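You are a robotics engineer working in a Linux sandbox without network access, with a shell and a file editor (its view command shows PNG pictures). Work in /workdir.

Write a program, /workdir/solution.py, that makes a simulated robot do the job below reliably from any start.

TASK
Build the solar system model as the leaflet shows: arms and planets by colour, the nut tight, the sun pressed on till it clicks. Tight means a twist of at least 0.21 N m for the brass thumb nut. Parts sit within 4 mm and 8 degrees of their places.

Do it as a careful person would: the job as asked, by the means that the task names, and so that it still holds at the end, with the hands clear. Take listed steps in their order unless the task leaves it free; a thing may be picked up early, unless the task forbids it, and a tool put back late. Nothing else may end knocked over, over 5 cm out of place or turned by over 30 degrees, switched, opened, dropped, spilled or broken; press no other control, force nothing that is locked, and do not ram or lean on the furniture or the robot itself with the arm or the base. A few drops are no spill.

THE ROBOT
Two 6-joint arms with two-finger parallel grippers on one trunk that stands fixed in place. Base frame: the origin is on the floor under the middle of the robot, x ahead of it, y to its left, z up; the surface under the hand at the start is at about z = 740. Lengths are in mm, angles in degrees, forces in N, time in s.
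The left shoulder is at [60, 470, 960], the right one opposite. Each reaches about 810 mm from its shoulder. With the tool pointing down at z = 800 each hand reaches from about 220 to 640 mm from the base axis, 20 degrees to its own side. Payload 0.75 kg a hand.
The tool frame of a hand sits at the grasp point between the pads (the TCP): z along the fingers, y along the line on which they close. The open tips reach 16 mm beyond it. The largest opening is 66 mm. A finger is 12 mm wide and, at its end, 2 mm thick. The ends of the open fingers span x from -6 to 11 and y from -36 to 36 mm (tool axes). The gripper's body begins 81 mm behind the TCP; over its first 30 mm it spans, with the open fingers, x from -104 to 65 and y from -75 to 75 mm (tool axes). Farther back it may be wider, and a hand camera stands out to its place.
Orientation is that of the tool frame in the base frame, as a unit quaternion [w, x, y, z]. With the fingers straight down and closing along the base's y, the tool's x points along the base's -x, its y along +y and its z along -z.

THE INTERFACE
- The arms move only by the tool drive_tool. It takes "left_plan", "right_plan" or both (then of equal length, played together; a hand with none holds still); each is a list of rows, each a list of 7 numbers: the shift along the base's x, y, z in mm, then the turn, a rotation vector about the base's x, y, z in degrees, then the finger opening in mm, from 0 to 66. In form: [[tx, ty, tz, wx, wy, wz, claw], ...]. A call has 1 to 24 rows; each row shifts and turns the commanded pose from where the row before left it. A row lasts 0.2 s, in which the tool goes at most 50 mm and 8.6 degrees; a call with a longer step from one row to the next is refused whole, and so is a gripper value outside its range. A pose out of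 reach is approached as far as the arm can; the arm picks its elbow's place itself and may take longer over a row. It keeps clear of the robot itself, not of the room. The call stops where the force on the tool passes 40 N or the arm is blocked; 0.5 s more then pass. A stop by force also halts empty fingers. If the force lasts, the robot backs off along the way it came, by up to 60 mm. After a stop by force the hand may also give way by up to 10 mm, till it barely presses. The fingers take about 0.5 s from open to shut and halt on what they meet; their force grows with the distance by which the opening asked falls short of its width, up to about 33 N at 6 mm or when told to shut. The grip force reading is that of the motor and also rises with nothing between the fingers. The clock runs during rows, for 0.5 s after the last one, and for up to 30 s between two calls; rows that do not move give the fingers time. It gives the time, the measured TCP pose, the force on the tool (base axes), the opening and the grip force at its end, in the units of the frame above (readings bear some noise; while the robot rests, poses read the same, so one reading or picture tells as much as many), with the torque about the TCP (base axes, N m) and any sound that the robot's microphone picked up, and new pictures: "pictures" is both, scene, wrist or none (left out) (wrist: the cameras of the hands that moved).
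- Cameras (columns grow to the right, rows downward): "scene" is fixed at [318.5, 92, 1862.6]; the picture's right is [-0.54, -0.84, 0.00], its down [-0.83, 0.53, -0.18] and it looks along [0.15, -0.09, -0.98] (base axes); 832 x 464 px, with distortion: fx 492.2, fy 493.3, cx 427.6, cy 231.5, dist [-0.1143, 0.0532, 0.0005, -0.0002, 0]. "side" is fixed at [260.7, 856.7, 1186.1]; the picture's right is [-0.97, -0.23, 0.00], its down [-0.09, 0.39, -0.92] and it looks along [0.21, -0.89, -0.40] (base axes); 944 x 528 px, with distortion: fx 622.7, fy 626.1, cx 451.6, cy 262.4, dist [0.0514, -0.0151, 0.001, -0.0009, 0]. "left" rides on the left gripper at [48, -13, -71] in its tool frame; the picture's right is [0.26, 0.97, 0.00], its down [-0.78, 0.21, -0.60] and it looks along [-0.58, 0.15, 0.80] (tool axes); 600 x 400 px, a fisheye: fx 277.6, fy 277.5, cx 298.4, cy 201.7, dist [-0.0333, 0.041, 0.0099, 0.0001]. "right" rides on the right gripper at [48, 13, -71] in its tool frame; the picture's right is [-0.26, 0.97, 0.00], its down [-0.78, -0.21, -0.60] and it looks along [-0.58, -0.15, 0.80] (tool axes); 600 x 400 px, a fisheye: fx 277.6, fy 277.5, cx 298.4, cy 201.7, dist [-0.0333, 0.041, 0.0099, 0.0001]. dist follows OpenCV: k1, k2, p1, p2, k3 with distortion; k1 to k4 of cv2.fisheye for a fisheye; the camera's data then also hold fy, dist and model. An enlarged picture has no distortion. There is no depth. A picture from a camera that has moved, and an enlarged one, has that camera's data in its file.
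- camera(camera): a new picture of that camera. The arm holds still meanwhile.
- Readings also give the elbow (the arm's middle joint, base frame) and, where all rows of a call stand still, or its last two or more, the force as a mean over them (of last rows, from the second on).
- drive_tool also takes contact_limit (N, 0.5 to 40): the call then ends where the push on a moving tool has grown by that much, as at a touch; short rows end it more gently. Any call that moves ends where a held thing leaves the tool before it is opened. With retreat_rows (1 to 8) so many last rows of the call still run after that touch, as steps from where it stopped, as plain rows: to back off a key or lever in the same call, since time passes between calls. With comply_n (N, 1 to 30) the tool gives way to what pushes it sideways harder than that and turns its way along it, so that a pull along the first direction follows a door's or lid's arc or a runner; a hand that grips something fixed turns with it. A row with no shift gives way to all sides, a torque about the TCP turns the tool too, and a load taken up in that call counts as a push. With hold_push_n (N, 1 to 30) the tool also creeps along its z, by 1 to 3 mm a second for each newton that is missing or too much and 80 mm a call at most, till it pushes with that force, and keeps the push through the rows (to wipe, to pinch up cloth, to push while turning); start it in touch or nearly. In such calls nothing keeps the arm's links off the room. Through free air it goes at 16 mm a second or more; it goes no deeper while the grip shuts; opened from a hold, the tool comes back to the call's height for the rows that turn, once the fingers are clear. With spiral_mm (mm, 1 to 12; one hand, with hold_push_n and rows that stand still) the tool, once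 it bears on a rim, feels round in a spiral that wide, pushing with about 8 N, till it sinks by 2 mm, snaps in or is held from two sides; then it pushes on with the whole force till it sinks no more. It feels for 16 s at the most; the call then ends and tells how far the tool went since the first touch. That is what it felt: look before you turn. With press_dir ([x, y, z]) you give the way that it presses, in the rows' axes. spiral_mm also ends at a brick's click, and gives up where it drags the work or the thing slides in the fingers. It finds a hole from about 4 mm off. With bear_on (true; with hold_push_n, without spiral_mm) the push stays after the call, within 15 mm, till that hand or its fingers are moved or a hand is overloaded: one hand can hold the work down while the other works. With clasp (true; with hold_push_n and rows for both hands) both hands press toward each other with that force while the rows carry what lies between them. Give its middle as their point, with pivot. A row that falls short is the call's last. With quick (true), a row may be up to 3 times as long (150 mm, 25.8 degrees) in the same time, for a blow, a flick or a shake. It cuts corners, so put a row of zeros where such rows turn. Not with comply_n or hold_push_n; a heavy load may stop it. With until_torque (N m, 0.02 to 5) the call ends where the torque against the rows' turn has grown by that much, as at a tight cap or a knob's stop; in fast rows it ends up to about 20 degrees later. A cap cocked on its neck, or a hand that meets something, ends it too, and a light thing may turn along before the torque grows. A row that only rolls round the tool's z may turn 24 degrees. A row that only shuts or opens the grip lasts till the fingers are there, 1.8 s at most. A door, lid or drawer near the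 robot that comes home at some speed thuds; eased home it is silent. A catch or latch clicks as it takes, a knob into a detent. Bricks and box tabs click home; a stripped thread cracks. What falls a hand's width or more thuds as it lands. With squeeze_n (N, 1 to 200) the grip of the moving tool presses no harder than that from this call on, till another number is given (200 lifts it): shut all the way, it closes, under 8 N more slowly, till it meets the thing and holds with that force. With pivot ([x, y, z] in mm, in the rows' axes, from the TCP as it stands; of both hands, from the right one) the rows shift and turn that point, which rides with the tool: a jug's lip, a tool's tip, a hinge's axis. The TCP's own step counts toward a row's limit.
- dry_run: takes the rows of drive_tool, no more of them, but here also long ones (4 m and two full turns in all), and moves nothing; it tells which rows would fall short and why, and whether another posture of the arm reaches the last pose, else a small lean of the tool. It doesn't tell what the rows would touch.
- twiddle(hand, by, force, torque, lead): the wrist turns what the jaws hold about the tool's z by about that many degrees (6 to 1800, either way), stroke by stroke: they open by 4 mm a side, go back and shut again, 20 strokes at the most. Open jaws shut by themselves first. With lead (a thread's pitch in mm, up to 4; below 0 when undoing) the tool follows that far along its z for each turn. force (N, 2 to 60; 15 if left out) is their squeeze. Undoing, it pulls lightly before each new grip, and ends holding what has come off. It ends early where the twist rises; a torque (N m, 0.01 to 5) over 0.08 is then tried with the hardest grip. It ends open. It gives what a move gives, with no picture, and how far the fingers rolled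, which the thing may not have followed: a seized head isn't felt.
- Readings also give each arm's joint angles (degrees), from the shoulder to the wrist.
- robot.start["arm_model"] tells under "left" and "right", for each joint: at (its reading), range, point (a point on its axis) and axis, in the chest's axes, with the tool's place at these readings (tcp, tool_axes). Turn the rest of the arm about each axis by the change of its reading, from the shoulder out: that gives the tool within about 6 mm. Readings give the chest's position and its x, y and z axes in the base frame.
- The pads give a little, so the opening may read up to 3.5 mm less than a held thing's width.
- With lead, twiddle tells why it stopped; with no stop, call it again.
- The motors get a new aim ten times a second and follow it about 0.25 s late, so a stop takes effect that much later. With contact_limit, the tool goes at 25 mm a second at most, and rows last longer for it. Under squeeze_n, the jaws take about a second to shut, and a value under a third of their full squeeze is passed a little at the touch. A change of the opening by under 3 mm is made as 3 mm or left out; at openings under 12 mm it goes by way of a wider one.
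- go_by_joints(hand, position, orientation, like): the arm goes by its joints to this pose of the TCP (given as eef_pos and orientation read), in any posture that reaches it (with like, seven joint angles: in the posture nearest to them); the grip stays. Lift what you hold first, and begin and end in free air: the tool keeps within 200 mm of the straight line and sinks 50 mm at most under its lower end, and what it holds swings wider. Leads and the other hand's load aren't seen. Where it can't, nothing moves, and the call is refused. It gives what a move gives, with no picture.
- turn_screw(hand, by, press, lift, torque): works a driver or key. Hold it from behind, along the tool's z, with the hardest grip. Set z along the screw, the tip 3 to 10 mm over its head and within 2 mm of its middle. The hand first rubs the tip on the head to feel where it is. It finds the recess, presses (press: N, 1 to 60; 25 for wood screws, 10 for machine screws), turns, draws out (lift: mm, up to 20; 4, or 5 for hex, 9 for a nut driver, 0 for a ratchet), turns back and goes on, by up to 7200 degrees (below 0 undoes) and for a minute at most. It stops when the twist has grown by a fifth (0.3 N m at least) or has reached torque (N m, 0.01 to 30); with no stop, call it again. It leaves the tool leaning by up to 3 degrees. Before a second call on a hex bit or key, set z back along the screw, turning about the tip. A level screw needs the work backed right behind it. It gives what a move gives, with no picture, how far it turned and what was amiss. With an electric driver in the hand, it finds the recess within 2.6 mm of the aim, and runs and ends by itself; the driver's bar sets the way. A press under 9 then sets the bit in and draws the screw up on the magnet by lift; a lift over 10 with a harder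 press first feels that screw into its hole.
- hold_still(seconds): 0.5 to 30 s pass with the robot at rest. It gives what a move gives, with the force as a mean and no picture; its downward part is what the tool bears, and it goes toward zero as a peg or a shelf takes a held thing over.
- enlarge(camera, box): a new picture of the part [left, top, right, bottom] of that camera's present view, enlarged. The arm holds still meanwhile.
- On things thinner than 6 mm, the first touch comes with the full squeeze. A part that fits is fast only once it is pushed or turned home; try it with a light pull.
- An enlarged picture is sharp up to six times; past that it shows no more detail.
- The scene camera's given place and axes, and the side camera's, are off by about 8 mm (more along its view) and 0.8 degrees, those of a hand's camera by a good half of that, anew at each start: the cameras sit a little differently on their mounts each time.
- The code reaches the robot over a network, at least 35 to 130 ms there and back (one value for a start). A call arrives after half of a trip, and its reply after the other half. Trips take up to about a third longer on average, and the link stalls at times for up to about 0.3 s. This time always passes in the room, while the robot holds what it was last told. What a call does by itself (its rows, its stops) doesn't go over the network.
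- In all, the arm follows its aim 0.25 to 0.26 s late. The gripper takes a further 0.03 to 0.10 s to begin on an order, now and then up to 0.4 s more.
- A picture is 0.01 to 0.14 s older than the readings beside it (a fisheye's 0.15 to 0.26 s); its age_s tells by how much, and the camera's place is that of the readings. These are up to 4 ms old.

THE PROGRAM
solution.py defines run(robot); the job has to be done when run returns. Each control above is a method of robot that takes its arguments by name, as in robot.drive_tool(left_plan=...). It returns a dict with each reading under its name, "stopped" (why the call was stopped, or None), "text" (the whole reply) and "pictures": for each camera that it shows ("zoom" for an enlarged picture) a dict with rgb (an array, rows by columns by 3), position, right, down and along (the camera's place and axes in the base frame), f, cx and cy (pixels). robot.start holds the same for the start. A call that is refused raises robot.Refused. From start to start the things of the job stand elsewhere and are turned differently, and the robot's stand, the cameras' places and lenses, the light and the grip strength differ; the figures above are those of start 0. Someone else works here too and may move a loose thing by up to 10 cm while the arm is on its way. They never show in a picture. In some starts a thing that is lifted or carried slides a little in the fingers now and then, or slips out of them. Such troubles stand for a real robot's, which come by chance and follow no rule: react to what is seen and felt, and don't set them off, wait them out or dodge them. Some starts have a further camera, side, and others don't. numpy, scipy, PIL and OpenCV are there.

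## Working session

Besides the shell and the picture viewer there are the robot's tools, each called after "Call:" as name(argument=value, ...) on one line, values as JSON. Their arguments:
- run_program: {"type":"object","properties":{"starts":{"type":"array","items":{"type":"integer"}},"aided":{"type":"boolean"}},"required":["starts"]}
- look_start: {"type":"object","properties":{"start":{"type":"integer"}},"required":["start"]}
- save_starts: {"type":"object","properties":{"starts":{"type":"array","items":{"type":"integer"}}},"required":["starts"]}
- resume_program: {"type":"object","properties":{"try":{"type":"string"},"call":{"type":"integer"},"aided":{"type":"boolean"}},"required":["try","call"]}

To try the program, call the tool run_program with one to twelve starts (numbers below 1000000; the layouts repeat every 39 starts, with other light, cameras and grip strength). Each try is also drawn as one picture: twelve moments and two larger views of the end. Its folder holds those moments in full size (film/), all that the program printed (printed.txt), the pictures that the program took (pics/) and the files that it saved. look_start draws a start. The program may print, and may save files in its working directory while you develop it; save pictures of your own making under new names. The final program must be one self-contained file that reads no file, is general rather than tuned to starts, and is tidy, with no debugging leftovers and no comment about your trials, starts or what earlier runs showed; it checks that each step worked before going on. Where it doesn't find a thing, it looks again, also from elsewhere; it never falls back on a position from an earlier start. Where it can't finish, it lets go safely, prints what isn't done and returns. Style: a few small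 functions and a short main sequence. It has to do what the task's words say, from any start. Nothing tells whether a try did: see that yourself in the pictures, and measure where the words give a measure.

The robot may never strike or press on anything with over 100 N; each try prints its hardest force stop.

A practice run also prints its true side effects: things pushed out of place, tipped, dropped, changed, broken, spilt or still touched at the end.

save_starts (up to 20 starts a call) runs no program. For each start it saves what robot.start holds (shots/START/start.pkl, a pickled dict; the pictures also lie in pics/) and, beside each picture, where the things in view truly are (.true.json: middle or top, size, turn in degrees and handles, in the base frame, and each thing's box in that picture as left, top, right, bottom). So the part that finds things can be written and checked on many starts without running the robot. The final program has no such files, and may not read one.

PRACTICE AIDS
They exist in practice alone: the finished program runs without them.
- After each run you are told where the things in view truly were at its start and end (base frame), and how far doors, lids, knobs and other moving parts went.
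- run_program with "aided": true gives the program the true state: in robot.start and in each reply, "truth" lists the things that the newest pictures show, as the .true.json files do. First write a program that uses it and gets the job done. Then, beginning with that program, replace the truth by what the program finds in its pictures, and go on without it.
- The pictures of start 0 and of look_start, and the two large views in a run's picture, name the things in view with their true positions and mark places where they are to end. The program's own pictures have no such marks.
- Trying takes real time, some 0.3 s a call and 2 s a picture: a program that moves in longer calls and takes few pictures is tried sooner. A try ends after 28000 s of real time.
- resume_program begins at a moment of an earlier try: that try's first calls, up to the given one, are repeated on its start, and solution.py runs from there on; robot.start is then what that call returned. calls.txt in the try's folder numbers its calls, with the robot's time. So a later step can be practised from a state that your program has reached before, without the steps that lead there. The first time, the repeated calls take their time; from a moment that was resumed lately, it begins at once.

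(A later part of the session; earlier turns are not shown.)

```bash
cd /workdir; wc -l src/*; cat src/a_math.py src/b_colour.py src/b_vision.py
```

```text
  119 src/a_math.py
   58 src/b_colour.py
  185 src/b_vision.py
   81 src/c_fit.py
  137 src/d_find.py
   50 src/e_parts.py
  136 src/f_hand.py
  766 total
import copy

import cv2
import numpy as np
from scipy.linalg import block_diag
from scipy.ndimage import gaussian_filter
from scipy.spatial.transform import Rotation

# ---------------------------------------------------------------- geometry
X, Y, Z = np.eye(3)


def unit(v):
    v = np.asarray(v, float)
    return v / np.maximum(np.linalg.norm(v, axis=-1, keepdims=True), 1e-9)


def norm(v):
    return float(np.linalg.norm(v))


def rot(v):
    """Rotation matrix of a rotation vector in degrees."""
    return cv2.Rodrigues(np.radians(np.asarray(v, float)))[0]


def rotvec(R):
    return Rotation.from_matrix(R[:3, :3]).as_rotvec(degrees=True)


def pose(p=(0, 0, 0), R=np.eye(3)):
    T = np.eye(4)
    T[:3, :3], T[:3, 3] = R, p
    return T


def turn(v):
    return pose(R=rot(v))


def inv(T):
    return pose(-T[:3, :3].T @ T[:3, 3], T[:3, :3].T)


def at(T, points):
    return np.asarray(points, float) @ T[:3, :3].T + T[:3, 3]


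def axes(z, x):
    """Right-handed frame with this z axis and its x axis as near to x as can be."""
    z = unit(z)
    y = unit(np.cross(z, x))
    return np.column_stack([np.cross(y, z), y, z])


def heading(degrees):
    return np.array([np.cos(np.radians(degrees)), np.sin(np.radians(degrees)), 0.])


def bearing(v):
    return float(np.degrees(np.arctan2(v[1], v[0])))


def angle(a, b):
    return float(np.degrees(np.arccos(np.clip(unit(a) @ unit(b), -1, 1))))


def wrap(degrees):
    return (degrees + 180.) % 360. - 180.


def nudge(T, d):
    """T shifted by d[:3] and turned about its own origin by d[3:], both in the outer frame's axes."""
    return pose(T[:3, 3] + d[:3], rot(d[3:6]) @ T[:3, :3])


def gap_between(A, B):
    """The nudge that takes pose A to pose B."""
    return np.r_[B[:3, 3] - A[:3, 3], rotvec(B[:3, :3] @ A[:3, :3].T)]


# ---------------------------------------------------------------- kinematics
SIDE = {'left': -1, 'right': 1}
UPPER, FORE, HAND, ELBOW_SET = 305.9, 300., 199.6, 11.31
Q_LOW = np.array([-170, -100, 24, -168, -100, -172.])
Q_HIGH = np.array([170, 68, 160, 168, 122, 172.])


def shoulder(hand):
    return np.array([60., -470. * SIDE[hand], 960.])


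def links(hand, q, flaws=[np.eye(4)] * 6):
    """The frames of the six joints and of the tool; flaws shift and turn each joint out of its place."""
    s, T, frames = SIDE[hand], pose(shoulder(hand)), []
    turns = (s * q[0] * Z, (q[1] + ELBOW_SET) * Y, (q[2] - ELBOW_SET) * Y, s * q[3] * Z, q[4] * Y, s * q[5] * Z)
    for flaw, turned, length in zip(flaws, turns, (0, UPPER, FORE, 0, 0, HAND)):
        frames.append(T @ flaw @ turn(turned))
        T = frames[-1] @ pose(length * Z)
    return frames + [T]


def forward(hand, q):
    return links(hand, q)[-1]


def inverse(hand, T):
    """Joint angles for a tool pose (elbow up, wrist not flipped), or None where it is out of reach."""
    s = SIDE[hand]
    w = T[:3, 3] - HAND * T[:3, 2] - shoulder(hand)
    c = (w @ w - UPPER ** 2 - FORE ** 2) / (2 * UPPER * FORE)
    if abs(c) >= 1:
        return None
    bend = np.arccos(c)
    lift = np.arctan2(np.hypot(w[0], w[1]), w[2]) - np.arctan2(FORE * np.sin(bend), UPPER + FORE * c)
    M = (rot(bearing(w) * Z) @ rot(np.degrees(lift + bend) * Y)).T @ T[:3, :3]
    q = np.array([s * bearing(w), np.degrees(lift) - ELBOW_SET, np.degrees(bend) + ELBOW_SET,
                  s * bearing(M[:, 2]), angle(M[:, 2], Z), s * bearing([-M[2, 0], M[2, 1]])])
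    return q if (q >= Q_LOW).all() and (q <= Q_HIGH).all() else None


# ---------------------------------------------------------------- colours
# Each paint: its colour in good light, how much it may gleam, and how common it is in a picture.
PAINTS = {
    'table': ((196, 183, 160), .02, 8), 'wood': ((216, 180, 122), .02, 8), 'black': ((34, 33, 33), .02, 2),
    'floor': ((150, 75, 48), .03, 1), 'navy': ((34, 44, 92), .06, 1), 'brass': ((160, 118, 22), .03, 1),
    'brown': ((140, 82, 46), .02, 1), 'sun': ((236, 168, 20), .03, 1), 'grey': ((120, 120, 126), .15, 1),
    'white': ((222, 218, 216), .08, 1), 'blue': ((32, 82, 172), .15, 1), 'red': ((190, 34, 40), .15, 1),
    'orange': ((226, 114, 46), .15, 1), 'yellow': ((212, 180, 48), .15, 1), 'teal': ((36, 160, 154), .15, 1),
    'purple': ((112, 60, 170), .15, 1), 'hole': ((44, 34, 20), .0, .2), 'stone': ((134, 131, 128), .1, .3),
    'rust': ((178, 54, 38), .1, .5), 'amber': ((208, 126, 50), .05, .5), 'gold': ((200, 164, 44), .08, .5)}
PAINT = {name: i for i, name in enumerate([*PAINTS, 'unknown'])}
UNKNOWN = PAINT['unknown']
PALE = [PAINT[name] for name in ('grey', 'white', 'stone')]
BINS = np.array([72, 72, 14])
RANDOM = np.random.default_rng(0)


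def tint(rgb):
    """Red and blue against green, and the brightness, all as logarithms."""
    logs = np.log(rgb + 6.)
    return np.stack([logs[..., 0] - logs[..., 1], logs[..., 2] - logs[..., 1], logs.max(-1)], -1)


def colour_cell(rgb):
    t = tint(rgb)
    place = np.concatenate([.5 + np.arcsinh(t[..., :2] / .3) / 6, (t[..., 2:] - 2.8) / 2.8], -1)
    return np.clip(place * BINS, 0, BINS - 1).astype(np.int32) @ np.array([BINS[1] * BINS[2], BINS[2], 1], np.int32)


def paint_beliefs(n=100000):
    """For each paint and each cell of the colour space: the belief that a pixel shows that paint, where it is looked for."""
    odds = []
    for colour, gleam, _ in PAINTS.values():
        shade = np.exp(RANDOM.triangular(-2.6, -.1, .7, (n, 1)))
        white = shade * RANDOM.exponential(1, (n, 1)) * RANDOM.choice([.006, gleam, 4 * gleam], (n, 1), p=[.67, .25, .08])
        light = shade * (np.array(colour) / 255 * RANDOM.normal(1, .022, (n, 3))) ** 2.2 + white
        rgb = np.clip(255 * light ** (1 / 2.2) + RANDOM.normal(0, 1.5, (n, 3)), 0, 255)
        counts = np.bincount(colour_cell(rgb), minlength=BINS.prod()).reshape(BINS) / n
        odds.append((.9 * gaussian_filter(counts, .6) + .1 * gaussian_filter(counts, (2.5, 2.5, 1))).ravel())
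    odds, weight = np.array(odds), np.array([[paint[2]] for paint in PAINTS.values()])
    beliefs = 6 * odds / ((odds * weight).sum(0) + (6 - weight) * odds + 1e-5)
    return np.vstack([beliefs, 0 * beliefs[0]]).astype(np.float32)


BELIEF = paint_beliefs()


def white_balance(rgb, cast):
    """The colour cast of a picture, told from the table in it; the cast given is kept where little of the table shows."""
    t = tint(rgb[::4, ::4].reshape(-1, 3))
    t = t[(t[:, 2] > 4.5) & (t[:, 2] < 5.5), :2] - tint(np.array(PAINTS['table'][0]))[:2]
    found = cast
    for width in (.06, .04, .03):
        near = np.exp(-.5 * ((t - found) ** 2).sum(1) / width ** 2)
        found = (near @ t + 300 * cast) / (near.sum() + 300)
    return found


# ---------------------------------------------------------------- pictures
class View:
    """A picture with its lens and the pose T of its camera (x right, y down, z along the view)."""

    def __init__(self, picture, cast=np.zeros(2)):
        self.rgb = cv2.GaussianBlur(picture['rgb'].astype(np.float32), (0, 0), .9)
        self.cast = white_balance(self.rgb, cast)
        self.cells = colour_cell(self.rgb * np.exp(-np.insert(self.cast, 1, 0)).astype(np.float32))
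        self.size = np.array(self.rgb.shape[1::-1])
        self.f = np.array([picture['f'], picture.get('fy', picture['f'])])
        self.c = np.array([picture['cx'], picture['cy']])
        self.lens, self.k = picture.get('model'), picture.get('dist')
        self.T = self.told = pose(picture['position'], axes(picture['along'], picture['right']))
        self.hiders, self.slack = [], .7

    def shifted(self, pixels):
        view = copy.copy(self)
        view.c = self.c + pixels
        return view

    def pixels(self, points):
        p = at(inv(self.T), points)
        xy = p[..., :2] / np.maximum(p[..., 2:], 1.)
        r = np.maximum(np.linalg.norm(xy, axis=-1, keepdims=True), 1e-9)
        return xy * self._bend(r) / r * self.f + self.c

    def rays(self, pixels):
        xy = (np.asarray(pixels, float) - self.c) / self.f
        r = np.maximum(np.linalg.norm(xy, axis=-1, keepdims=True), 1e-9)
        table = np.tan(np.linspace(0, 1.45, 400))
        xy = xy / r * (np.interp(r, self._bend(table), table) if self.lens else r)
        return unit(np.concatenate([xy, np.ones_like(r)], -1)) @ self.T[:3, :3].T

    def _bend(self, r):
        if self.lens == 'fisheye':
            t = np.arctan(r)
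            return t * (1 + sum(k * t ** (2 * i + 2) for i, k in enumerate(self.k)))
        if self.lens:
            s = np.minimum(r, 1.2) ** 2
            return r * (1 + self.k[0] * s + self.k[1] * s * s)
        return r

    def on_level(self, pixels, z):
        d = self.rays(pixels)
        return self.T[:3, 3] + d * (z - self.T[2, 3]) / np.minimum(d[..., 2:], -1e-3)

    def cell(self, pixels):
        u, v = np.moveaxis(np.clip(pixels + .5, 0, self.size - 1).astype(int), -1, 0)
        return self.cells[v, u]

    def inside(self, pixels, margin=2):
        return ((pixels > margin) & (pixels < self.size - 1 - margin)).all(-1)


def sample(image, pixels):
    """Values of an image at an array of sub-pixel places."""
    flat = pixels.reshape(-1, 2).astype(np.float32)
    padded = np.pad(flat, ((0, 1024 - len(flat) % 1024), (0, 0))).reshape(-1, 1024, 2)
    out = cv2.remap(image, padded, None, cv2.INTER_LINEAR, borderMode=cv2.BORDER_REPLICATE)
    return out.reshape(-1, *image.shape[2:])[:len(flat)].reshape(pixels.shape[:-1] + image.shape[2:])


# ---------------------------------------------------------------- solids
class Solid:
    """A box, an upright cylinder or a ball, with its half sizes, in the frame T of a part."""

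    def __init__(self, kind, T, half, colour):
        self.kind, self.T, self.half, self.colour = kind, T, np.array(half, float), colour

    def moved(self, T):
        return Solid(self.kind, T @ self.T, self.half, self.colour)

    def hit(self, eye, rays):
        """Distance to the first hit of each ray (inf for a miss), and the surface normal there."""
        o, d, h = at(inv(self.T), eye), rays @ self.T[:3, :3], self.half
        d = np.where(np.abs(d) < 1e-9, 1e-9, d)
        near, far = np.minimum((-h - o) / d, (h - o) / d), np.maximum((-h - o) / d, (h - o) / d)
        curved = {'box': 0, 'rod': 2, 'ball': 3}[self.kind]
        if curved:
            a, b = (d[:, :curved] ** 2).sum(1), d[:, :curved] @ o[:curved]
            square = b * b - a * (o[:curved] @ o[:curved] - h[0] ** 2)
            root = np.sqrt(np.maximum(square, 0))
            near[:, :curved] = np.where(square > 0, (-b - root) / a, 1e9)[:, None]
            far[:, :curved] = ((-b + root) / a)[:, None]
        t, face = near.max(1), near.argmax(1)
        normal = -np.sign(d) * np.eye(3)[face]
        if curved:
            radial = (o + d * t[:, None]) * (np.arange(3) < curved) / h[0]
            normal = np.where((face < curved)[:, None], radial, normal)
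        return np.where((t < far.min(1)) & (t > 0), t, np.inf), normal @ self.T[:3, :3].T

    def distance(self, points):
        p = np.abs(at(inv(self.T), points))
        if self.kind == 'ball':
            return np.linalg.norm(p, axis=-1) - self.half[0]
        if self.kind == 'rod':
            p = np.stack([np.hypot(p[..., 0], p[..., 1]), p[..., 2]], -1)
        out = p - self.half[-p.shape[-1]:]
        return np.linalg.norm(np.maximum(out, 0), axis=-1) + np.minimum(out.max(-1), 0)

    def edges(self, eye, step):
        """Points and tangents, about a step apart, on all lines that may show as edges from the eye."""
        o, h = at(inv(self.T), eye), self.half
        lines, circles = [], []
        if self.kind == 'box':
            for i in range(3):
                a, b, c = np.roll(np.diag(h), -i, 0)
                lines += [(s * b + t * c, a) for s in (-1, 1) for t in (-1, 1) if h[i] > .2 and (h[2] > .2 or i == 2 or (s, t)[1 - i] > 0)]
        elif self.kind == 'rod':
            circles = [(s * h[2] * Z, h[0], np.eye(3)) for s in ((-1, 1) if h[2] > .2 else (1,))]
            if h[2] > .2 and norm(o[:2]) > 1.1 * h[0]:
                spread = np.degrees(np.arccos(h[0] / norm(o[:2])))
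                lines = [(h[0] * heading(bearing(o) + s * spread), h[2] * Z) for s in (-1, 1)]
        elif norm(o) > h[0]:
            k = (h[0] / norm(o)) ** 2
            circles = [(o * k, h[0] * np.sqrt(1 - k), axes(o, [.3, .5, .8]))]
        P, D = [np.zeros((0, 3))], [np.zeros((0, 3))]
        for middle, reach in lines:
            n = int(np.clip(2 * norm(reach) / step, 2, 40))
            P.append(middle + ((np.arange(n) + 1.) / (n + 1) * 2 - 1)[:, None] * reach)
            D.append(np.tile(unit(reach), (n, 1)))
        for middle, radius, R in circles:
            t = np.linspace(0, 2 * np.pi, int(np.clip(6.3 * radius / step, 10, 90)), endpoint=False)[:, None]
            P.append(middle + radius * (np.cos(t) * R[:, 0] + np.sin(t) * R[:, 1]))
            D.append(np.cos(t) * R[:, 1] - np.sin(t) * R[:, 0])
        return at(self.T, np.vstack(P)), np.vstack(D) @ self.T[:3, :3].T


def box(low, high, colour, T=np.eye(4)):
    low, high = np.array(low, float), np.array(high, float)
    return Solid('box', T @ pose((low + high) / 2), (high - low) / 2, colour)


def rod(radius, z0, z1, colour, x=0., y=0.):
    return Solid('rod', pose([x, y, (z0 + z1) / 2]), [radius, radius, (z1 - z0) / 2], colour)


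def ball(radius, z, colour):
    return Solid('ball', pose([0, 0, z]), [radius] * 3, colour)


def placed(solids, T):
    return [s.moved(T) for s in solids]


def cast(solids, eye, rays):
    """Which solid each ray meets first (-1 for none), how far off, and the normal there."""
    hits = [s.hit(eye, rays) for s in solids]
    t = np.array([h[0] for h in hits])
    first, rows = t.argmin(0), np.arange(len(rays))
    depth = t[first, rows]
    return np.where(np.isfinite(depth), first, -1), depth, np.array([h[1] for h in hits])[first, rows]


def paints_seen(solids, first, normals):
    """The paints that rays meet. Grey and white take the colour of the light from the table where they do not face up."""
    paints = np.array([PAINT[s.colour] for s in solids] + [UNKNOWN])[first]
    return np.where(np.isin(paints, PALE) & (normals[:, 2] < .45), UNKNOWN, paints)


def outline(view, solids, T, hiders=(), spacing=7.):
    """The edges of a part at pose T that show in a view: points in the part's frame, their pixels,
    normals in the picture, and the colours on the near and the far side of each normal."""
    eye, world = view.T[:3, 3], placed(solids, T)
    found = [s.edges(eye, spacing * norm(s.T[:3, 3] - eye) / view.f[0]) for s in world]
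    P, D = (np.vstack([f[i] for f in found]) for i in (0, 1))
    owner = np.repeat(np.arange(len(world)), [len(f[0]) for f in found])
    uv = view.pixels(P)
    along = view.pixels(P + .1 * D) - uv
    keep = view.inside(uv, 4) & ((P - eye) @ view.T[:3, 2] > 20)
    keep &= np.linalg.norm(along, axis=1) > .025 * view.f[0] / np.linalg.norm(P - eye, axis=1)
    P, uv, owner, n = P[keep], uv[keep], owner[keep], unit(along[keep]) @ [[0, 1], [-1, 0]]
    world = world + list(hiders) + view.hiders
    reach = np.linalg.norm(P - eye, axis=1)
    (i, di, ni), (j, dj, nj) = (cast(world, eye, view.rays(uv + s * .6 * n)) for s in (-1, 1))
    di, dj = np.minimum(di, 1e5), np.minimum(dj, 1e5)
    slack = 1.5 + 4 * reach / view.f[0]
    own = ((i == owner) | (j == owner)) & (np.minimum(di, dj) > reach - slack - 2)
    a, b = paints_seen(world, i, ni), paints_seen(world, j, nj)
    colours = np.array([s.colour for s in world] + [''])
    differ = (colours[i] != colours[j]) | ((ni * nj).sum(1) < .7) | (np.abs(di - dj) > 2 * slack + 2)
    keep = own & differ
    return at(inv(T), P[keep]), uv[keep], n[keep], a[keep], b[keep]
```

```bash
cd /workdir; cat src/c_fit.py src/d_find.py src/e_parts.py
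```

```text
# ---------------------------------------------------------------- fitting a part to its edges
def edge_score(near, far, a, b):
    """How well the colour cells on the two sides of a place speak for an edge between the paints a and b."""
    a, b = a[:, None], b[:, None]
    contrast = np.maximum(BELIEF[a, near] - BELIEF[a, far], BELIEF[b, far] - BELIEF[b, near])
    crease = np.where(a == UNKNOWN, .6, np.minimum(BELIEF[a, near], BELIEF[a, far]))
    return np.clip(.15 + np.where(a == b, .75 * crease, 1.5 * contrast), .1, 1)


def scan(view, uv, n, a, b, reach):
    """Along each normal, the offsets and strengths of the three likeliest places of its edge."""
    s = np.arange(-reach - 3, reach + 4.)
    line = uv[:, None] + s[:, None] * n[:, None]
    side = (n @ [[0, 1], [-1, 0]])[:, None]
    c = sum(sample(view.rgb, line + k * side) for k in (-1.5, 0, 1.5)) / 3
    step = np.linalg.norm(c[:, 2:] - c[:, :-2], axis=2)
    before, here, after = step[:, 1:-3], step[:, 2:-2], step[:, 3:-1]
    offset = s[3:-3] + np.clip((before - after) / np.minimum(2 * (before - 2 * here + after), -1e-6), -.5, .5)
    strength = here ** 2 / (here ** 2 + (5 + .05 * c[:, 3:-3].mean(2)) ** 2) * ((here >= before) & (here > after))
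    cells = view.cell(line)
    strength = strength * edge_score(cells[:, :-6], cells[:, 6:], a, b) * view.inside(line[:, 3:-3])
    best = np.argsort(-strength, axis=1)[:, :3]
    return np.take_along_axis(offset, best, 1), np.take_along_axis(strength, best, 1)


def slide(view, solids, T, hiders, reach):
    """T shifted across the line of sight to where the outline matches best, within reach (mm)."""
    P, uv, n, a, b = outline(view, solids, T, hiders, 12.)
    if len(P) < 8:
        return T, 0.
    middle = at(T, P.mean(0))
    distance = norm(middle - view.T[:3, 3])
    radius = reach * view.f[0] / distance
    step = max(2., radius / 16)
    g = np.arange(-int(radius / step), int(radius / step) + 1) * step
    shifts = np.array([(u, v) for u in g for v in g if np.hypot(u, v) <= radius])
    image = cv2.GaussianBlur(view.rgb, (0, 0), step / 2)
    places = uv[:, None] + shifts
    near, far = (sample(image, places + s * step * n[:, None]) for s in (-1, 1))
    d = np.linalg.norm(far - near, axis=2)
    score = d / (d + 10 + .1 * (near + far).mean(2)) * edge_score(*(view.cell(places + s * step * n[:, None]) for s in (-1, 1)), a, b) * view.inside(places)
    score = score.mean(0) * (1 - .15 * (shifts ** 2).sum(1) / radius ** 2)
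    ray = view.rays(view.pixels(middle) + shifts[score.argmax()])
    return pose(T[:3, 3] + view.T[:3, 3] + distance * ray - middle, T[:3, :3]), float(score.max())


def matches(view, solids, T, hiders, reach):
    """A part's edges near pose T in a view: the offsets and strengths of the picture's edges beside them,
    and how each moves with a nudge of the pose and with a shift of the picture."""
    P, uv, n, a, b = outline(view, solids, T, hiders)
    moves = [((view.pixels(at(nudge(T, d), P)) - uv) * n).sum(1) / .01 for d in .01 * np.eye(6)]
    return (*scan(view, uv, n, a, b, reach), np.column_stack(moves), n)


def fit(views, solids, T, prior, hiders=(), reaches=(10, 7, 4, 3), about=None):
    """The pose near T that lays a part's outline on the edges in the views, each of which may be off by its slack.
    prior is the covariance of the pose about T. Returns the pose, its covariance, the share of the outline found,
    and the views as shifted."""
    about, size = T if about is None else about, 6 + 2 * len(views)
    slack = [view.slack * view.f[0] / norm(view.T[:3, 3] - T[:3, 3]) for view in views]
    stiffness = np.linalg.inv(block_diag(prior, np.diag(np.repeat(slack, 2) ** 2)))
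    shift = np.zeros((len(views), 2))
    for reach in reaches:
        seen = [matches(view.shifted(s), solids, T, hiders, reach) for view, s in zip(views, shift)]
        offset, strength, moves = (np.vstack([m[i] for m in seen]) for i in range(3))
        J, step = np.hstack([moves, block_diag(*[m[3] for m in seen])]), np.zeros(size)
        pull = stiffness @ np.r_[gap_between(T, about), -shift.ravel()]
        for sigma in np.maximum(reach / np.array([1.5, 2, 2, 3, 3, 4, 4]), 1):
            w = strength * np.exp(-.5 * ((offset - (J @ step)[:, None]) / sigma) ** 2)
            w /= (w.sum(1, keepdims=True) + .12) * (sigma ** 2 + 5)
            H = stiffness + (J.T * w.sum(1)) @ J
            step = np.linalg.solve(H, pull + J.T @ (w * offset).sum(1))
        T, shift = nudge(T, step), shift + step[6:].reshape(-1, 2)
    found = (strength * np.exp(-.5 * ((offset - (J @ step)[:, None]) / 1.5) ** 2)).max(1)
    return T, np.linalg.inv(H)[:6, :6], found.sum() / (len(found) + 3), [v.shifted(s) for v, s in zip(views, shift)]


def spread(mm, degrees):
    return np.diag(np.r_[np.broadcast_to(mm, 3), np.broadcast_to(degrees, 3)] ** 2.)


# ---------------------------------------------------------------- finding a part anywhere in a picture
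def cloud(solids, low, high, n):
    """n random points whose distance from the surface of the solids lies between low (inside) and high (outside)."""
    points = np.vstack([at(s.T, RANDOM.uniform(-1, 1, (int(40 * n * s.half.max() ** .5), 3)) * (s.half + max(high, 0)))
                        for s in solids])
    depth = np.min([s.distance(points) for s in solids], 0)
    return RANDOM.permutation(points[(depth > low) & (depth < high)])[:n]


def glance(views, part, poses):
    """A quick score for each of many poses: the part's paints inside it, none around it, and resting on the table."""
    points = np.einsum('nij,kj->nki', poses[:, :3, :3], np.vstack([part.core, part.halo])) + poses[:, None, :3, 3]
    paints = np.r_[part.core_paints, [PAINT[part.colour]] * len(part.halo)]
    weights = np.r_[np.full(len(part.core), 1 / len(part.core)), np.full(len(part.halo), -.5 / len(part.halo))]
    score = 0.
    for view in views:
        uv = view.pixels(points)
        score = score + (BELIEF[paints, view.cell(uv)] * view.inside(uv)) @ weights / len(views)
    lowest = points[:, :len(part.core), 2].min(1) - TABLE
    return score - .01 * np.maximum(-lowest - 2, 0) - .001 * np.maximum(lowest - 14, 0)


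def spots(view, part, where):
    """Places on the table's level under each patch of the part's colour that is of a likely size."""
    count, label, stats, middles = cv2.connectedComponentsWithStats((BELIEF[PAINT[part.colour]][view.cells] > .5).view(np.uint8))
    places = view.on_level(middles, TABLE + 20)
    area = stats[:, 4] * (np.linalg.norm(places - view.T[:3, 3], axis=1) / view.f[0]) ** 2 / part.area
    likely = np.abs(np.log(area + 1e-9)) + 9 * ~where(places)
    return [RANDOM.choice(np.argwhere(label == i)[:, ::-1], 600) for i in np.argsort(likely)[:5] if i and likely[i] < 2.3]


def seeds(view, part, pixels):
    """Random resting poses of the part that each cover one of the pixels."""
    n = len(pixels)
    R = Rotation.from_rotvec(RANDOM.uniform(0, 2 * np.pi, (n, 1)) * Z).as_matrix() @ RANDOM.choice(part.rests, n)
    core = np.einsum('nij,kj->nki', R, part.core[part.core_paints == PAINT[part.colour]])
    point = core[np.arange(n), RANDOM.integers(0, core.shape[1], n)]
    height = TABLE + RANDOM.uniform(1, 13, n) + point[:, 2] - core[..., 2].min(1)
    poses = np.tile(np.eye(4), (n, 1, 1))
    poses[:, :3, :3], poses[:, :3, 3] = R, view.on_level(pixels, height[:, None]) - point
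    return poses


def distinct(part, poses, scores, count, apart=15):
    """The best-scoring poses that differ from one another."""
    marks = np.einsum('nij,kj->nki', poses[:, :3, :3], part.marks) + poses[:, None, :3, 3]
    chosen, scores = [], scores.copy()
    while len(chosen) < count and scores.max() > -1:
        chosen.append(scores.argmax())
        scores[np.linalg.norm(marks - marks[chosen[-1]], axis=2).max(1) < apart] = -1
    return poses[chosen]


def climb(views, part, poses):
    """Each pose improved by random steps of falling size; returns the poses and their scores."""
    n, tries = len(poses), 30
    for size in (1, 1, .7, .7, .5, .5, .35, .25):
        step = RANDOM.normal(0, size, (n, tries, 6)) * (RANDOM.random((n, tries, 6)) < .5) * (np.arange(tries) > 0)[:, None]
        turns = Rotation.from_rotvec((step[..., 3:] * part.wobble).reshape(-1, 3), degrees=True).as_matrix()
        trial = np.repeat(poses @ pose(part.middle), tries, 0)
        trial[:, :3, 3] += 4 * step[..., :3].reshape(-1, 3)
        trial[:, :3, :3] = trial[:, :3, :3] @ turns
        trial = trial @ pose(-part.middle)
        scores = glance(views, part, trial).reshape(n, tries)
        poses = trial.reshape(n, tries, 4, 4)[np.arange(n), scores.argmax(1)]
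    return poses, scores.max(1)


def overlap(views, part, T, hiders=()):
    """How well the part's paints in the views cover its drawing at pose T and no more, from 0 to 1."""
    both, either = 0., 1e-6
    for view in views:
        uv = view.pixels(at(T, part.halo))
        low, high = uv.min(0), uv.max(0)
        low, high = low - .15 * (high - low).max(), high + .15 * (high - low).max()
        grid = np.stack(np.meshgrid(*np.linspace(low, high, 60).T), -1).reshape(-1, 2)
        grid = grid[view.inside(grid)]
        if len(grid):
            world = placed(part.solids, T) + list(hiders) + view.hiders
            first, _, normals = cast(world, view.T[:3, 3], view.rays(grid))
            paints, cells = paints_seen(world, first, normals), view.cell(grid)
            own = (first < len(part.solids)) & (paints != UNKNOWN)
            both += BELIEF[paints[own], cells[own]].sum()
            either += own.sum() + (BELIEF[PAINT[part.colour], cells[first < 0]] ** 2).sum()
    return both / either


def about_middle(part, T, mm, degrees):
    """Covariance of a pose that may be off by so much at the part's middle, and turned about it."""
    J = np.eye(6)
    J[:3, 3:] = np.radians(np.cross(np.eye(3), T[:3, :3] @ part.middle))
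    return J @ spread(mm, degrees) @ J.T


def reaches(views, T, mm):
    """How many pixels far to look for edges in each round of a fit that may begin so many mm off."""
    first = np.clip(max(mm * v.f[0] / norm(v.T[:3, 3] - T[:3, 3]) for v in views), 4, 24)
    return np.geomspace(first, 3, 3 + int(first / 6)).round()


def refine(views, part, T, prior, hiders=(), reach=2.):
    """The part's outline fitted to the views from within reach (mm). Returns the pose, its covariance and a score."""
    T, covariance, share, views = fit(views, part.solids, T, prior, hiders, reaches(views, T, reach))
    return T, covariance, share * overlap(views, part, T, hiders)


def variants(views, part, T, hiders):
    """The likeliest poses that leave the part's main solid where it is, told by its lesser solids."""
    poses = T @ pose(part.middle) @ part.spins @ pose(-part.middle)
    lesser = part.solids[0].distance(part.core) > 1
    points = (np.einsum('nij,kj->nki', poses[:, :3, :3], part.core[lesser]) + poses[:, None, :3, 3]).reshape(-1, 3)
    paints, scores = np.tile(part.core_paints[lesser], len(poses)), -.3 * np.maximum(TABLE - 3 - points[:, 2], 0)
    for view in views:
        eye, uv = view.T[:3, 3], view.pixels(points)
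        first, depth, _ = cast(placed(part.solids[:1], T) + list(hiders) + view.hiders, eye, unit(points - eye))
        shows = (depth > np.linalg.norm(points - eye, axis=1)) & ((first != 0) | (paints != PAINT[part.colour]))
        scores += (BELIEF[paints, view.cell(uv)] - .35) * shows * view.inside(uv)
    scores = scores.reshape(len(poses), -1).sum(1) / (20 * len(views)) + .03 * poses[:, 2, 2]
    return distinct(part, poses, np.maximum(scores, -.99), 3)


def find(views, part, where, hiders=()):
    """The likeliest pose of a part in the views among the places allowed, with its score (0 if none is seen)."""
    poses = [seeds(view, part, pixels) for view in views for pixels in spots(view, part, where)]
    if not poses:
        return None, 0.
    poses = np.vstack(poses)
    poses, scores = climb(views, part, distinct(part, poses, glance(views, part, poses), 10, 25))
    guesses = []
    for T in distinct(part, poses, scores, 2, 25):
        T = fit(views, part.solids[:1], T, about_middle(part, T, 4, 12), hiders, reaches(views, T, 3.))[0]
        guesses += list(variants(views, part, T, hiders))
    fits = [refine(views, part, T, about_middle(part, T, 3, 15), hiders) for T in guesses]
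    T, _, score = max(fits, key=lambda found: found[2])
    return T, score


# ---------------------------------------------------------------- the parts
TABLE = 740.
PLANETS = {  # colour, length of the arm, radius of the ball; in their order round the base
    'mercury': ('grey', 53, 9), 'venus': ('white', 66, 12), 'earth': ('blue', 79, 12.5), 'mars': ('red', 92, 10.5),
    'jupiter': ('orange', 107, 23), 'saturn': ('yellow', 123, 19), 'uranus': ('teal', 139, 16), 'neptune': ('purple', 155, 15.5)}


class Part:
    """A part's shape, the ways in which it may rest, and its pose T as last seen."""

    def __init__(self, name, kind, solids, rests=((0, 0, 0),)):
        self.name, self.kind, self.solids, self.colour = name, kind, solids, solids[0].colour
        self.rests, self.T = np.array([rot(r) for r in rests]), None
        painted = [s for s in solids if s.colour != 'unknown']
        cores = [cloud([s], -2.5, -min(.8, s.half[2] / 2), 50 if s is solids[0] else 12) for s in painted]
        self.core = np.vstack(cores)
        self.core_paints = np.repeat([PAINT[s.colour] for s in painted], [len(c) for c in cores])
        self.halo = cloud(solids, 3, 6, 60)
        self.middle, half = solids[0].T[:3, 3], solids[0].half
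        self.area = 3.5 * half[0] * half[1]
        self.marks = self.middle + np.diag([half[0] * (kind in ('arm', 'base', 'board')), 0, 30])
        self.spins = np.array([turn(flip * Z) @ turn(roll * X) for flip in (0, 180) for roll in range(0, 360, 15)] if kind == 'arm' else
                              [turn(tilt * heading(way)) for tilt in range(0, 180, 12) for way in np.arange(0, 360, 12 / np.sin(np.radians(tilt + .1)))] if kind == 'ball' else [np.eye(4)])
        self.wobble = np.minimum(250 / np.array([max(half[1:]), max(half[::2]), max(half[:2])]), 15)


def arm_solids(colour, length, g=dict(w=5.85, h=9.8, heel=5.8, pw=5, pl=15, pr=2.75, ph=13.7, px=5.8)):
    return [box([-g['heel'], -g['w'], 0], [length - g['heel'], g['w'], g['h']], colour), box([-g['pw'], -g['pw'], -g['pl']], [g['pw'], g['pw'], 0], colour),
            rod(g['pr'], g['h'], g['h'] + g['ph'], 'brass', length - g['heel'] - g['px'])]


def ball_part(name, colour, radius, stem=6, length=15, more=()):
    lying = np.degrees(np.arccos(radius / np.hypot(radius + length, stem)) + np.arctan2(stem, radius + length))
    return Part(name, 'ball', [ball(radius, 0, colour), rod(stem, -radius - length, -.8 * radius, colour), *more],
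                [(0, 0, 0), (0, 0, 0), (lying, 0, 0), (lying, 0, 0), (115, 0, 0), (160, 0, 0)])


def make_parts():
    parts = []
    for name, (colour, length, radius) in PLANETS.items():
        parts.append(Part(name + ' arm', 'arm', arm_solids(colour, length - .4), [(0, 0, 0), (0, 5, 0), (90, 0, 0), (-90, 0, 0)]))
        colour = dict(grey='stone', red='rust', orange='amber', yellow='gold').get(colour, colour)
        parts.append(ball_part(name + ' ball', colour, radius, more=[rod(21.5, -3, -1, colour)] * (name == 'saturn')))
    parts.append(ball_part('sun', 'sun', 28, 8, 14))
    parts.append(Part('clamp disc', 'disc', [rod(36, 0, 3, 'navy'), rod(10, 3, 22, 'navy'), rod(4.5, 22, 22.05, 'unknown')]))
    parts.append(Part('nut', 'nut', [rod(13, 0, 10, 'brass'), rod(4, 10, 10.05, 'unknown')]))
    parts.append(Part('ring', 'ring', [rod(29.5, 0, 4, 'brown'), rod(19, 4, 4.05, 'unknown')]))
    return {part.name: part for part in parts}
```

```bash
cd /workdir; cat src/f_hand.py dev2.py devlib.py
```

```text
# ---------------------------------------------------------------- the hands
OPEN = 66.
MOUNT = {hand: pose([48, 12.8 * s, -70.9], axes([-.58, -.155 * s, .8], [-.259 * s, .966, 0])) for hand, s in SIDE.items()}
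FLAW_SPREAD = np.array([[20, 20, 3, .4, .4, 4], [1.5, 1.5, 1.5, .3, 3, .3], [1.5, 1.5, 1.5, .3, 3, .3], [1.5, 1.5, 1.5, .3, .3, 4],
                        [.7, .7, .7, .2, 4, .2], [.5, .5, .3, .2, .2, 4], [8, 8, 8, .6, .6, .6]]).ravel()


class Trouble(Exception):
    """A step did not work as it should."""


class Hand:
    """One arm with its gripper and camera. Poses are true ones: the readings corrected by the flaws found in calibration."""

    def __init__(self, rig, name):
        self.rig, self.name, self.side = rig, name, SIDE[name]
        self.opening, self.held, self.grip = OPEN, None, None
        self.cast, self.sightings = np.zeros(2), []
        self.set_flaws(np.zeros(42))

    def set_flaws(self, flaws):
        self.flaws = flaws
        *self.joint_flaws, camera = (pose(f[:3], rot(f[3:])) for f in flaws.reshape(7, 6))
        self.mount = MOUNT[self.name] @ camera

    def reads(self, what):
        return self.rig.readings[self.name + '_' + what]

    def joints(self):
        return np.delete(self.reads('joint angles'), 2)

    def told(self):
        return pose(self.reads('eef_pos'), Rotation.from_quat(np.roll(self.reads('orientation'), -1)).as_matrix())

    def true_at(self, q):
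        return links(self.name, q, self.joint_flaws)[-1]

    def error_at(self, q):
        return self.true_at(q) @ inv(forward(self.name, q))

    @property
    def T(self):
        return self.error_at(self.joints()) @ self.told()

    def solve(self, T, rounds=3):
        """The joint readings at which the tool truly is at T, or None where it is out of reach."""
        offset = self.flaws[[5, 10, 16, 23, 28, 35]] * [self.side, 1, 1, self.side, 1, self.side]
        aim = pose(-self.flaws[:3]) @ T
        for _ in range(rounds):
            q = inverse(self.name, aim)
            if q is None:
                return None
            aim = T @ inv(self.true_at(q - offset)) @ forward(self.name, q)
        return q - offset

    def drive(self, steps, **options):
        rows = [[*map(float, step), float(self.opening)] for step in steps]
        for i in range(0, len(rows), 24):
            reply = self.rig.call('drive_tool', **{self.name + '_plan': rows[i:i + 24]}, **options)
            if reply['stopped']:
                break
        return reply

    def shift(self, step, mm=40., degrees=8., rest=0, **options):
        """One straight move of the command, in rows of at most so many mm and degrees."""
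        n = int(max(norm(step[:3]) / mm, norm(step[3:]) / degrees)) + 1
        return self.drive([step / n] * n + [np.zeros(6)] * rest, **options)

    def miss(self, T):
        """The move of the command that is still wanted to bring the tool to T."""
        q = self.solve(T)
        if q is None:
            raise Trouble(f'a place is out of the {self.name} hand\'s reach')
        return gap_between(self.told(), inv(self.error_at(q)) @ T)

    def line_to(self, T, within=1.5, tries=3, **options):
        for _ in range(tries):
            step = self.miss(T)
            if max(norm(step[:3]), 1.5 * norm(step[3:])) < within:
                break
            if self.shift(step, **options)['stopped']:
                return False
        return True

    def swing(self, stations, rest=0):
        """Moves through these joint readings one after the other."""
        q, poses = self.joints(), [self.told()]
        for goal in stations:
            fine = [forward(self.name, q + (goal - q) * t) for t in np.linspace(0, 1, 13)]
            moves = np.array([gap_between(a, b) for a, b in zip(fine, fine[1:])])
            n = int(12 * max(np.linalg.norm(moves[:, :3], axis=1).max() / 42, np.linalg.norm(moves[:, 3:], axis=1).max() / 7.6)) + 1
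            poses += [forward(self.name, q + (goal - q) * t) for t in np.arange(1, n + 1) / n]
            q = goal
        return self.drive([gap_between(a, b) for a, b in zip(poses, poses[1:])] + [np.zeros(6)] * rest)

    def picture(self, target, radius):
        """An enlarged view of what lies within a radius of a point."""
        p = at(inv(self.T @ self.mount), target)
        middle = np.array([298, 201]) + 277 * np.radians(angle(p, Z)) * unit(p[:2])
        half = max(277 * radius / norm(p), 34)
        frame = np.clip([middle - half, middle + half], 0, [599, 399]).astype(int)
        view = View(self.rig.call('enlarge', camera=self.name, box=frame.ravel().tolist())['pictures']['zoom'], self.cast)
        view.joints, view.hand = self.joints(), self
        view.T = self.camera_at(view)
        return view

    def camera_at(self, view):
        return self.error_at(view.joints) @ view.told @ inv(MOUNT[self.name]) @ self.mount

    def calibrate(self):
        """Finds the flaws of the joints and of the camera's mount that explain all sightings of the base."""
        def misfit(flaws):
            self.set_flaws(flaws)
            return np.concatenate([weight @ gap_between(T, self.camera_at(view) @ seen)
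                                   for view, seen, T, weight in self.sightings] + [flaws / FLAW_SPREAD])
        flaws = self.flaws
        for i in range(4):
            r = misfit(flaws)
            if i < 2:
                J = np.array([(misfit(flaws + d) - r) / .01 for d in .01 * np.eye(42)]).T
            w = 1 / (1 + (r / 3) ** 2 * (i > 0))
            flaws = flaws - np.linalg.solve((J.T * w) @ J, (J.T * w) @ r)
        return np.linalg.norm(misfit(flaws)[:-42].reshape(-1, 6), axis=1)


def facing(yaw, lean=0., way=0.):
    """Tool axes with the fingers down and the camera toward the bearing yaw; the hand leans toward the bearing way."""
    return rot(lean * heading(way + 90)) @ axes(-Z, heading(yaw))


def viewing(hand, target, distance, R, off_axis=16.):
    """The tool pose with axes R whose camera sees the target at this distance, so many degrees off the fingers' direction."""
    sight = rot(off_axis * np.cross(Z, -unit(hand.mount[:3, 3] * [1, 1, 0]))) @ Z
    return pose(target - R @ (hand.mount[:3, 3] + distance * sight), R)


import sys, pickle, time
np.set_printoptions(precision=1,suppress=True,linewidth=200)
class Rig:
    def __init__(s,robot): s.robot=robot; s.readings=robot.start; s.n=0
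    def call(s,name,**k):
        r=getattr(s.robot,name)(**k)
        if 'left_eef_pos' in r: s.readings=r
        if r.get('stopped'): print('STOP',name,r['text'][:400])
        return r
def save(rig,hands,view,tag):
    view.hand=None; pickle.dump(dict(v=view.__dict__,tag=tag,T={h.name:h.T for h in hands},gap={h.name:h.reads('finger_gap') for h in hands}),open(f'v{rig.n:03d}.pkl','wb')); cv2.imwrite(f'v{rig.n:03d}.jpg',view.rgb[...,::-1]); rig.n+=1
COL=['grey','white','blue','red','orange','yellow','teal','purple']
def base_model(g=dict(R=79.2,h=18,Rh=46,hh=40,rp=3.8,hp=106.5,w=10.55,rs=31,rd=61.45,dot=10.07)):
    s=[rod(g['R'],0,g['h'],'navy'),rod(g['Rh'],g['h'],g['hh'],'wood'),rod(g['rp'],g['hh'],g['hp'],'unknown')]
    for k,c in enumerate(COL):
        T=turn([0,0,45*k]); w=g['w']/2
        s.append(box([g['rs']-w,-w,g['hh']],[g['rs']+w,w,g['hh']+.05],'hole',T))
        p=g['rd']*heading(45*k); s.append(rod(g['dot'],g['h'],g['h']+.05,c,p[0],p[1]))
    return s
def run(robot):
    sys.stdout=open('log.txt','w',buffering=1); rig=Rig(robot); hands=L,R=[Hand(rig,n) for n in SIDE]
    tr={t['name']:t for t in robot.start['truth']}; b=tr['solar system base']; B=pose([*b['centre'][:2],740],rot([0,0,b['yaw']-157.5])); m=base_model()
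    park={h:pose([230,-480*h.side,1060],facing(180-20*h.side)) for h in hands}
    for h in hands: h.swing([h.solve(park[h])])
    for h in hands:
        c=at(B,[0,0,30]); t0=time.time()
        for i,yaw in enumerate(np.linspace(-150,150,14)):
            for t in range(400):
                T=viewing(h,c,RANDOM.uniform(200,400),facing(bearing(shoulder(h.name)-c)+yaw,RANDOM.uniform(0,55),RANDOM.uniform(0,360))); q=h.solve(T)
                if T[2,3]>920 and 560>T[0,3]>270 and at(T,[-104,0,-100])[2]>910 and at(T,[0,0,-200])[0]<560 and q is not None and q[4]>15: break
            else: continue
            h.swing([q],rest=3); v=h.picture(c,130 if i<2 else 100)
            T,s0=slide(v,m,B,(),60 if i<3 else 25); T,C,s,_=fit([v],m,T,spread(10,4),reaches=(14,10,7,4,3))
            print(h.name,i,round(s,2),gap_between(B,T),h.miss(h.true_at(q)))
            if s>.45:
                h.sightings.append((v,inv(v.T)@T,B,np.linalg.inv(np.linalg.cholesky(C+spread(.2,.08))))); res=h.calibrate()
        print(res,time.time()-t0); print(h.flaws.reshape(7,6))
        h.swing([h.solve(pose([330,-200*h.side,1020],facing(180))),h.solve(park[h])])
    # pictures of the right hand by the left camera
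    for gap,R_ in ((66,facing(180)),(12,facing(180)),(12,facing(90)),(66,facing(90)),(12,facing(-90)),(12,facing(0+20)),(30,facing(180,60,-90))):
        T=pose([380,-60,930],R_); R.opening=gap; R.swing([R.solve(T)]); R.line_to(T)
        for lean,d in ((60,330),(85,300)):
            V=viewing(L,at(T,[0,0,-50]),d,facing(90,lean-16,90)); q=L.solve(V)
            if q is None: print('no view'); continue
            L.swing([q],rest=3); save(rig,hands,L.picture(at(T,[0,0,-70]),130),'hand')
    # how near may the hands come?
    L.swing([L.solve(pose([380,200,1000],facing(180)))]); R.swing([R.solve(pose([380,-200,1000],facing(180)))])
    for yl,yr,al,ar,dx in ((180,180,0,0,30),(180,180,20,-20,25),(0,180,20,-20,25)):
        L.opening=10; R.opening=26
        TL=pose([420+dx/2,0,930],rot(-45*X)@rot(al*Y)@facing(yl+.01)); TR=pose([420-dx/2,0,930],rot(45*X)@rot(ar*Y)@facing(yr))
        if L.solve(TL) is None or R.solve(TR) is None: print('unreach'); continue
        L.swing([L.solve(TL@pose(-60*Z))]); R.swing([R.solve(TR@pose(-80*Z))]); L.line_to(TL)
        for back in (50,30,20,10,0):
            ok=R.line_to(TR@pose(-back*Z),contact_limit=12); print('approach',yl,al,back,ok,R.miss(TR@pose(-back*Z)),L.miss(TL),R.reads('contact_force'),rig.readings['text'][:150] if not ok else '')
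        p=rig.call('camera',camera='side')['pictures']['side']; cv2.imwrite(f'side{yl}_{al}.jpg',p['rgb'][...,::-1])
        R.line_to(TR@pose(-80*Z)); L.line_to(TL@pose(-60*Z))
    print(rig.readings['text'])
import glob,pickle,sys,time
for _f in sorted(glob.glob('/workdir/src/[a-y]_*.py')): exec(compile(open(_f).read(),_f,'exec'))
from mont import mont
np.set_printoptions(precision=2,suppress=True,linewidth=200)
def draw(view,items,img=None,scale=1):
    img=np.clip(view.rgb[...,::-1],0,255).astype(np.uint8).copy() if img is None else img
    if scale!=1: img=cv2.resize(img,None,fx=scale,fy=scale,interpolation=cv2.INTER_CUBIC)
    for solids,T,col in items:
        P,uv,n,a,b=outline(view,solids,T,spacing=5/scale)[:5]
        for p in (uv+.5)*scale-.5: cv2.circle(img,(int(round(p[0])),int(round(p[1]))),0 if scale<2 else 1,col,-1)
    return img
def load(f): return pickle.load(open(f,'rb'))
def tpose(st,h):
    q=st[h+'_orientation']; return pose(st[h+'_eef_pos'],Rotation.from_quat([*q[1:],q[0]]).as_matrix())
```

```bash
cd /workdir; python3 mont.py 4 400 runs/009_start0/v0*.jpg; cp tmp/m.png tmp/m1.png; python3 mont.py 2 800 runs/009_start0/side*.jpg; cp tmp/m.png tmp/m2.png
```

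```text
(no output)
```

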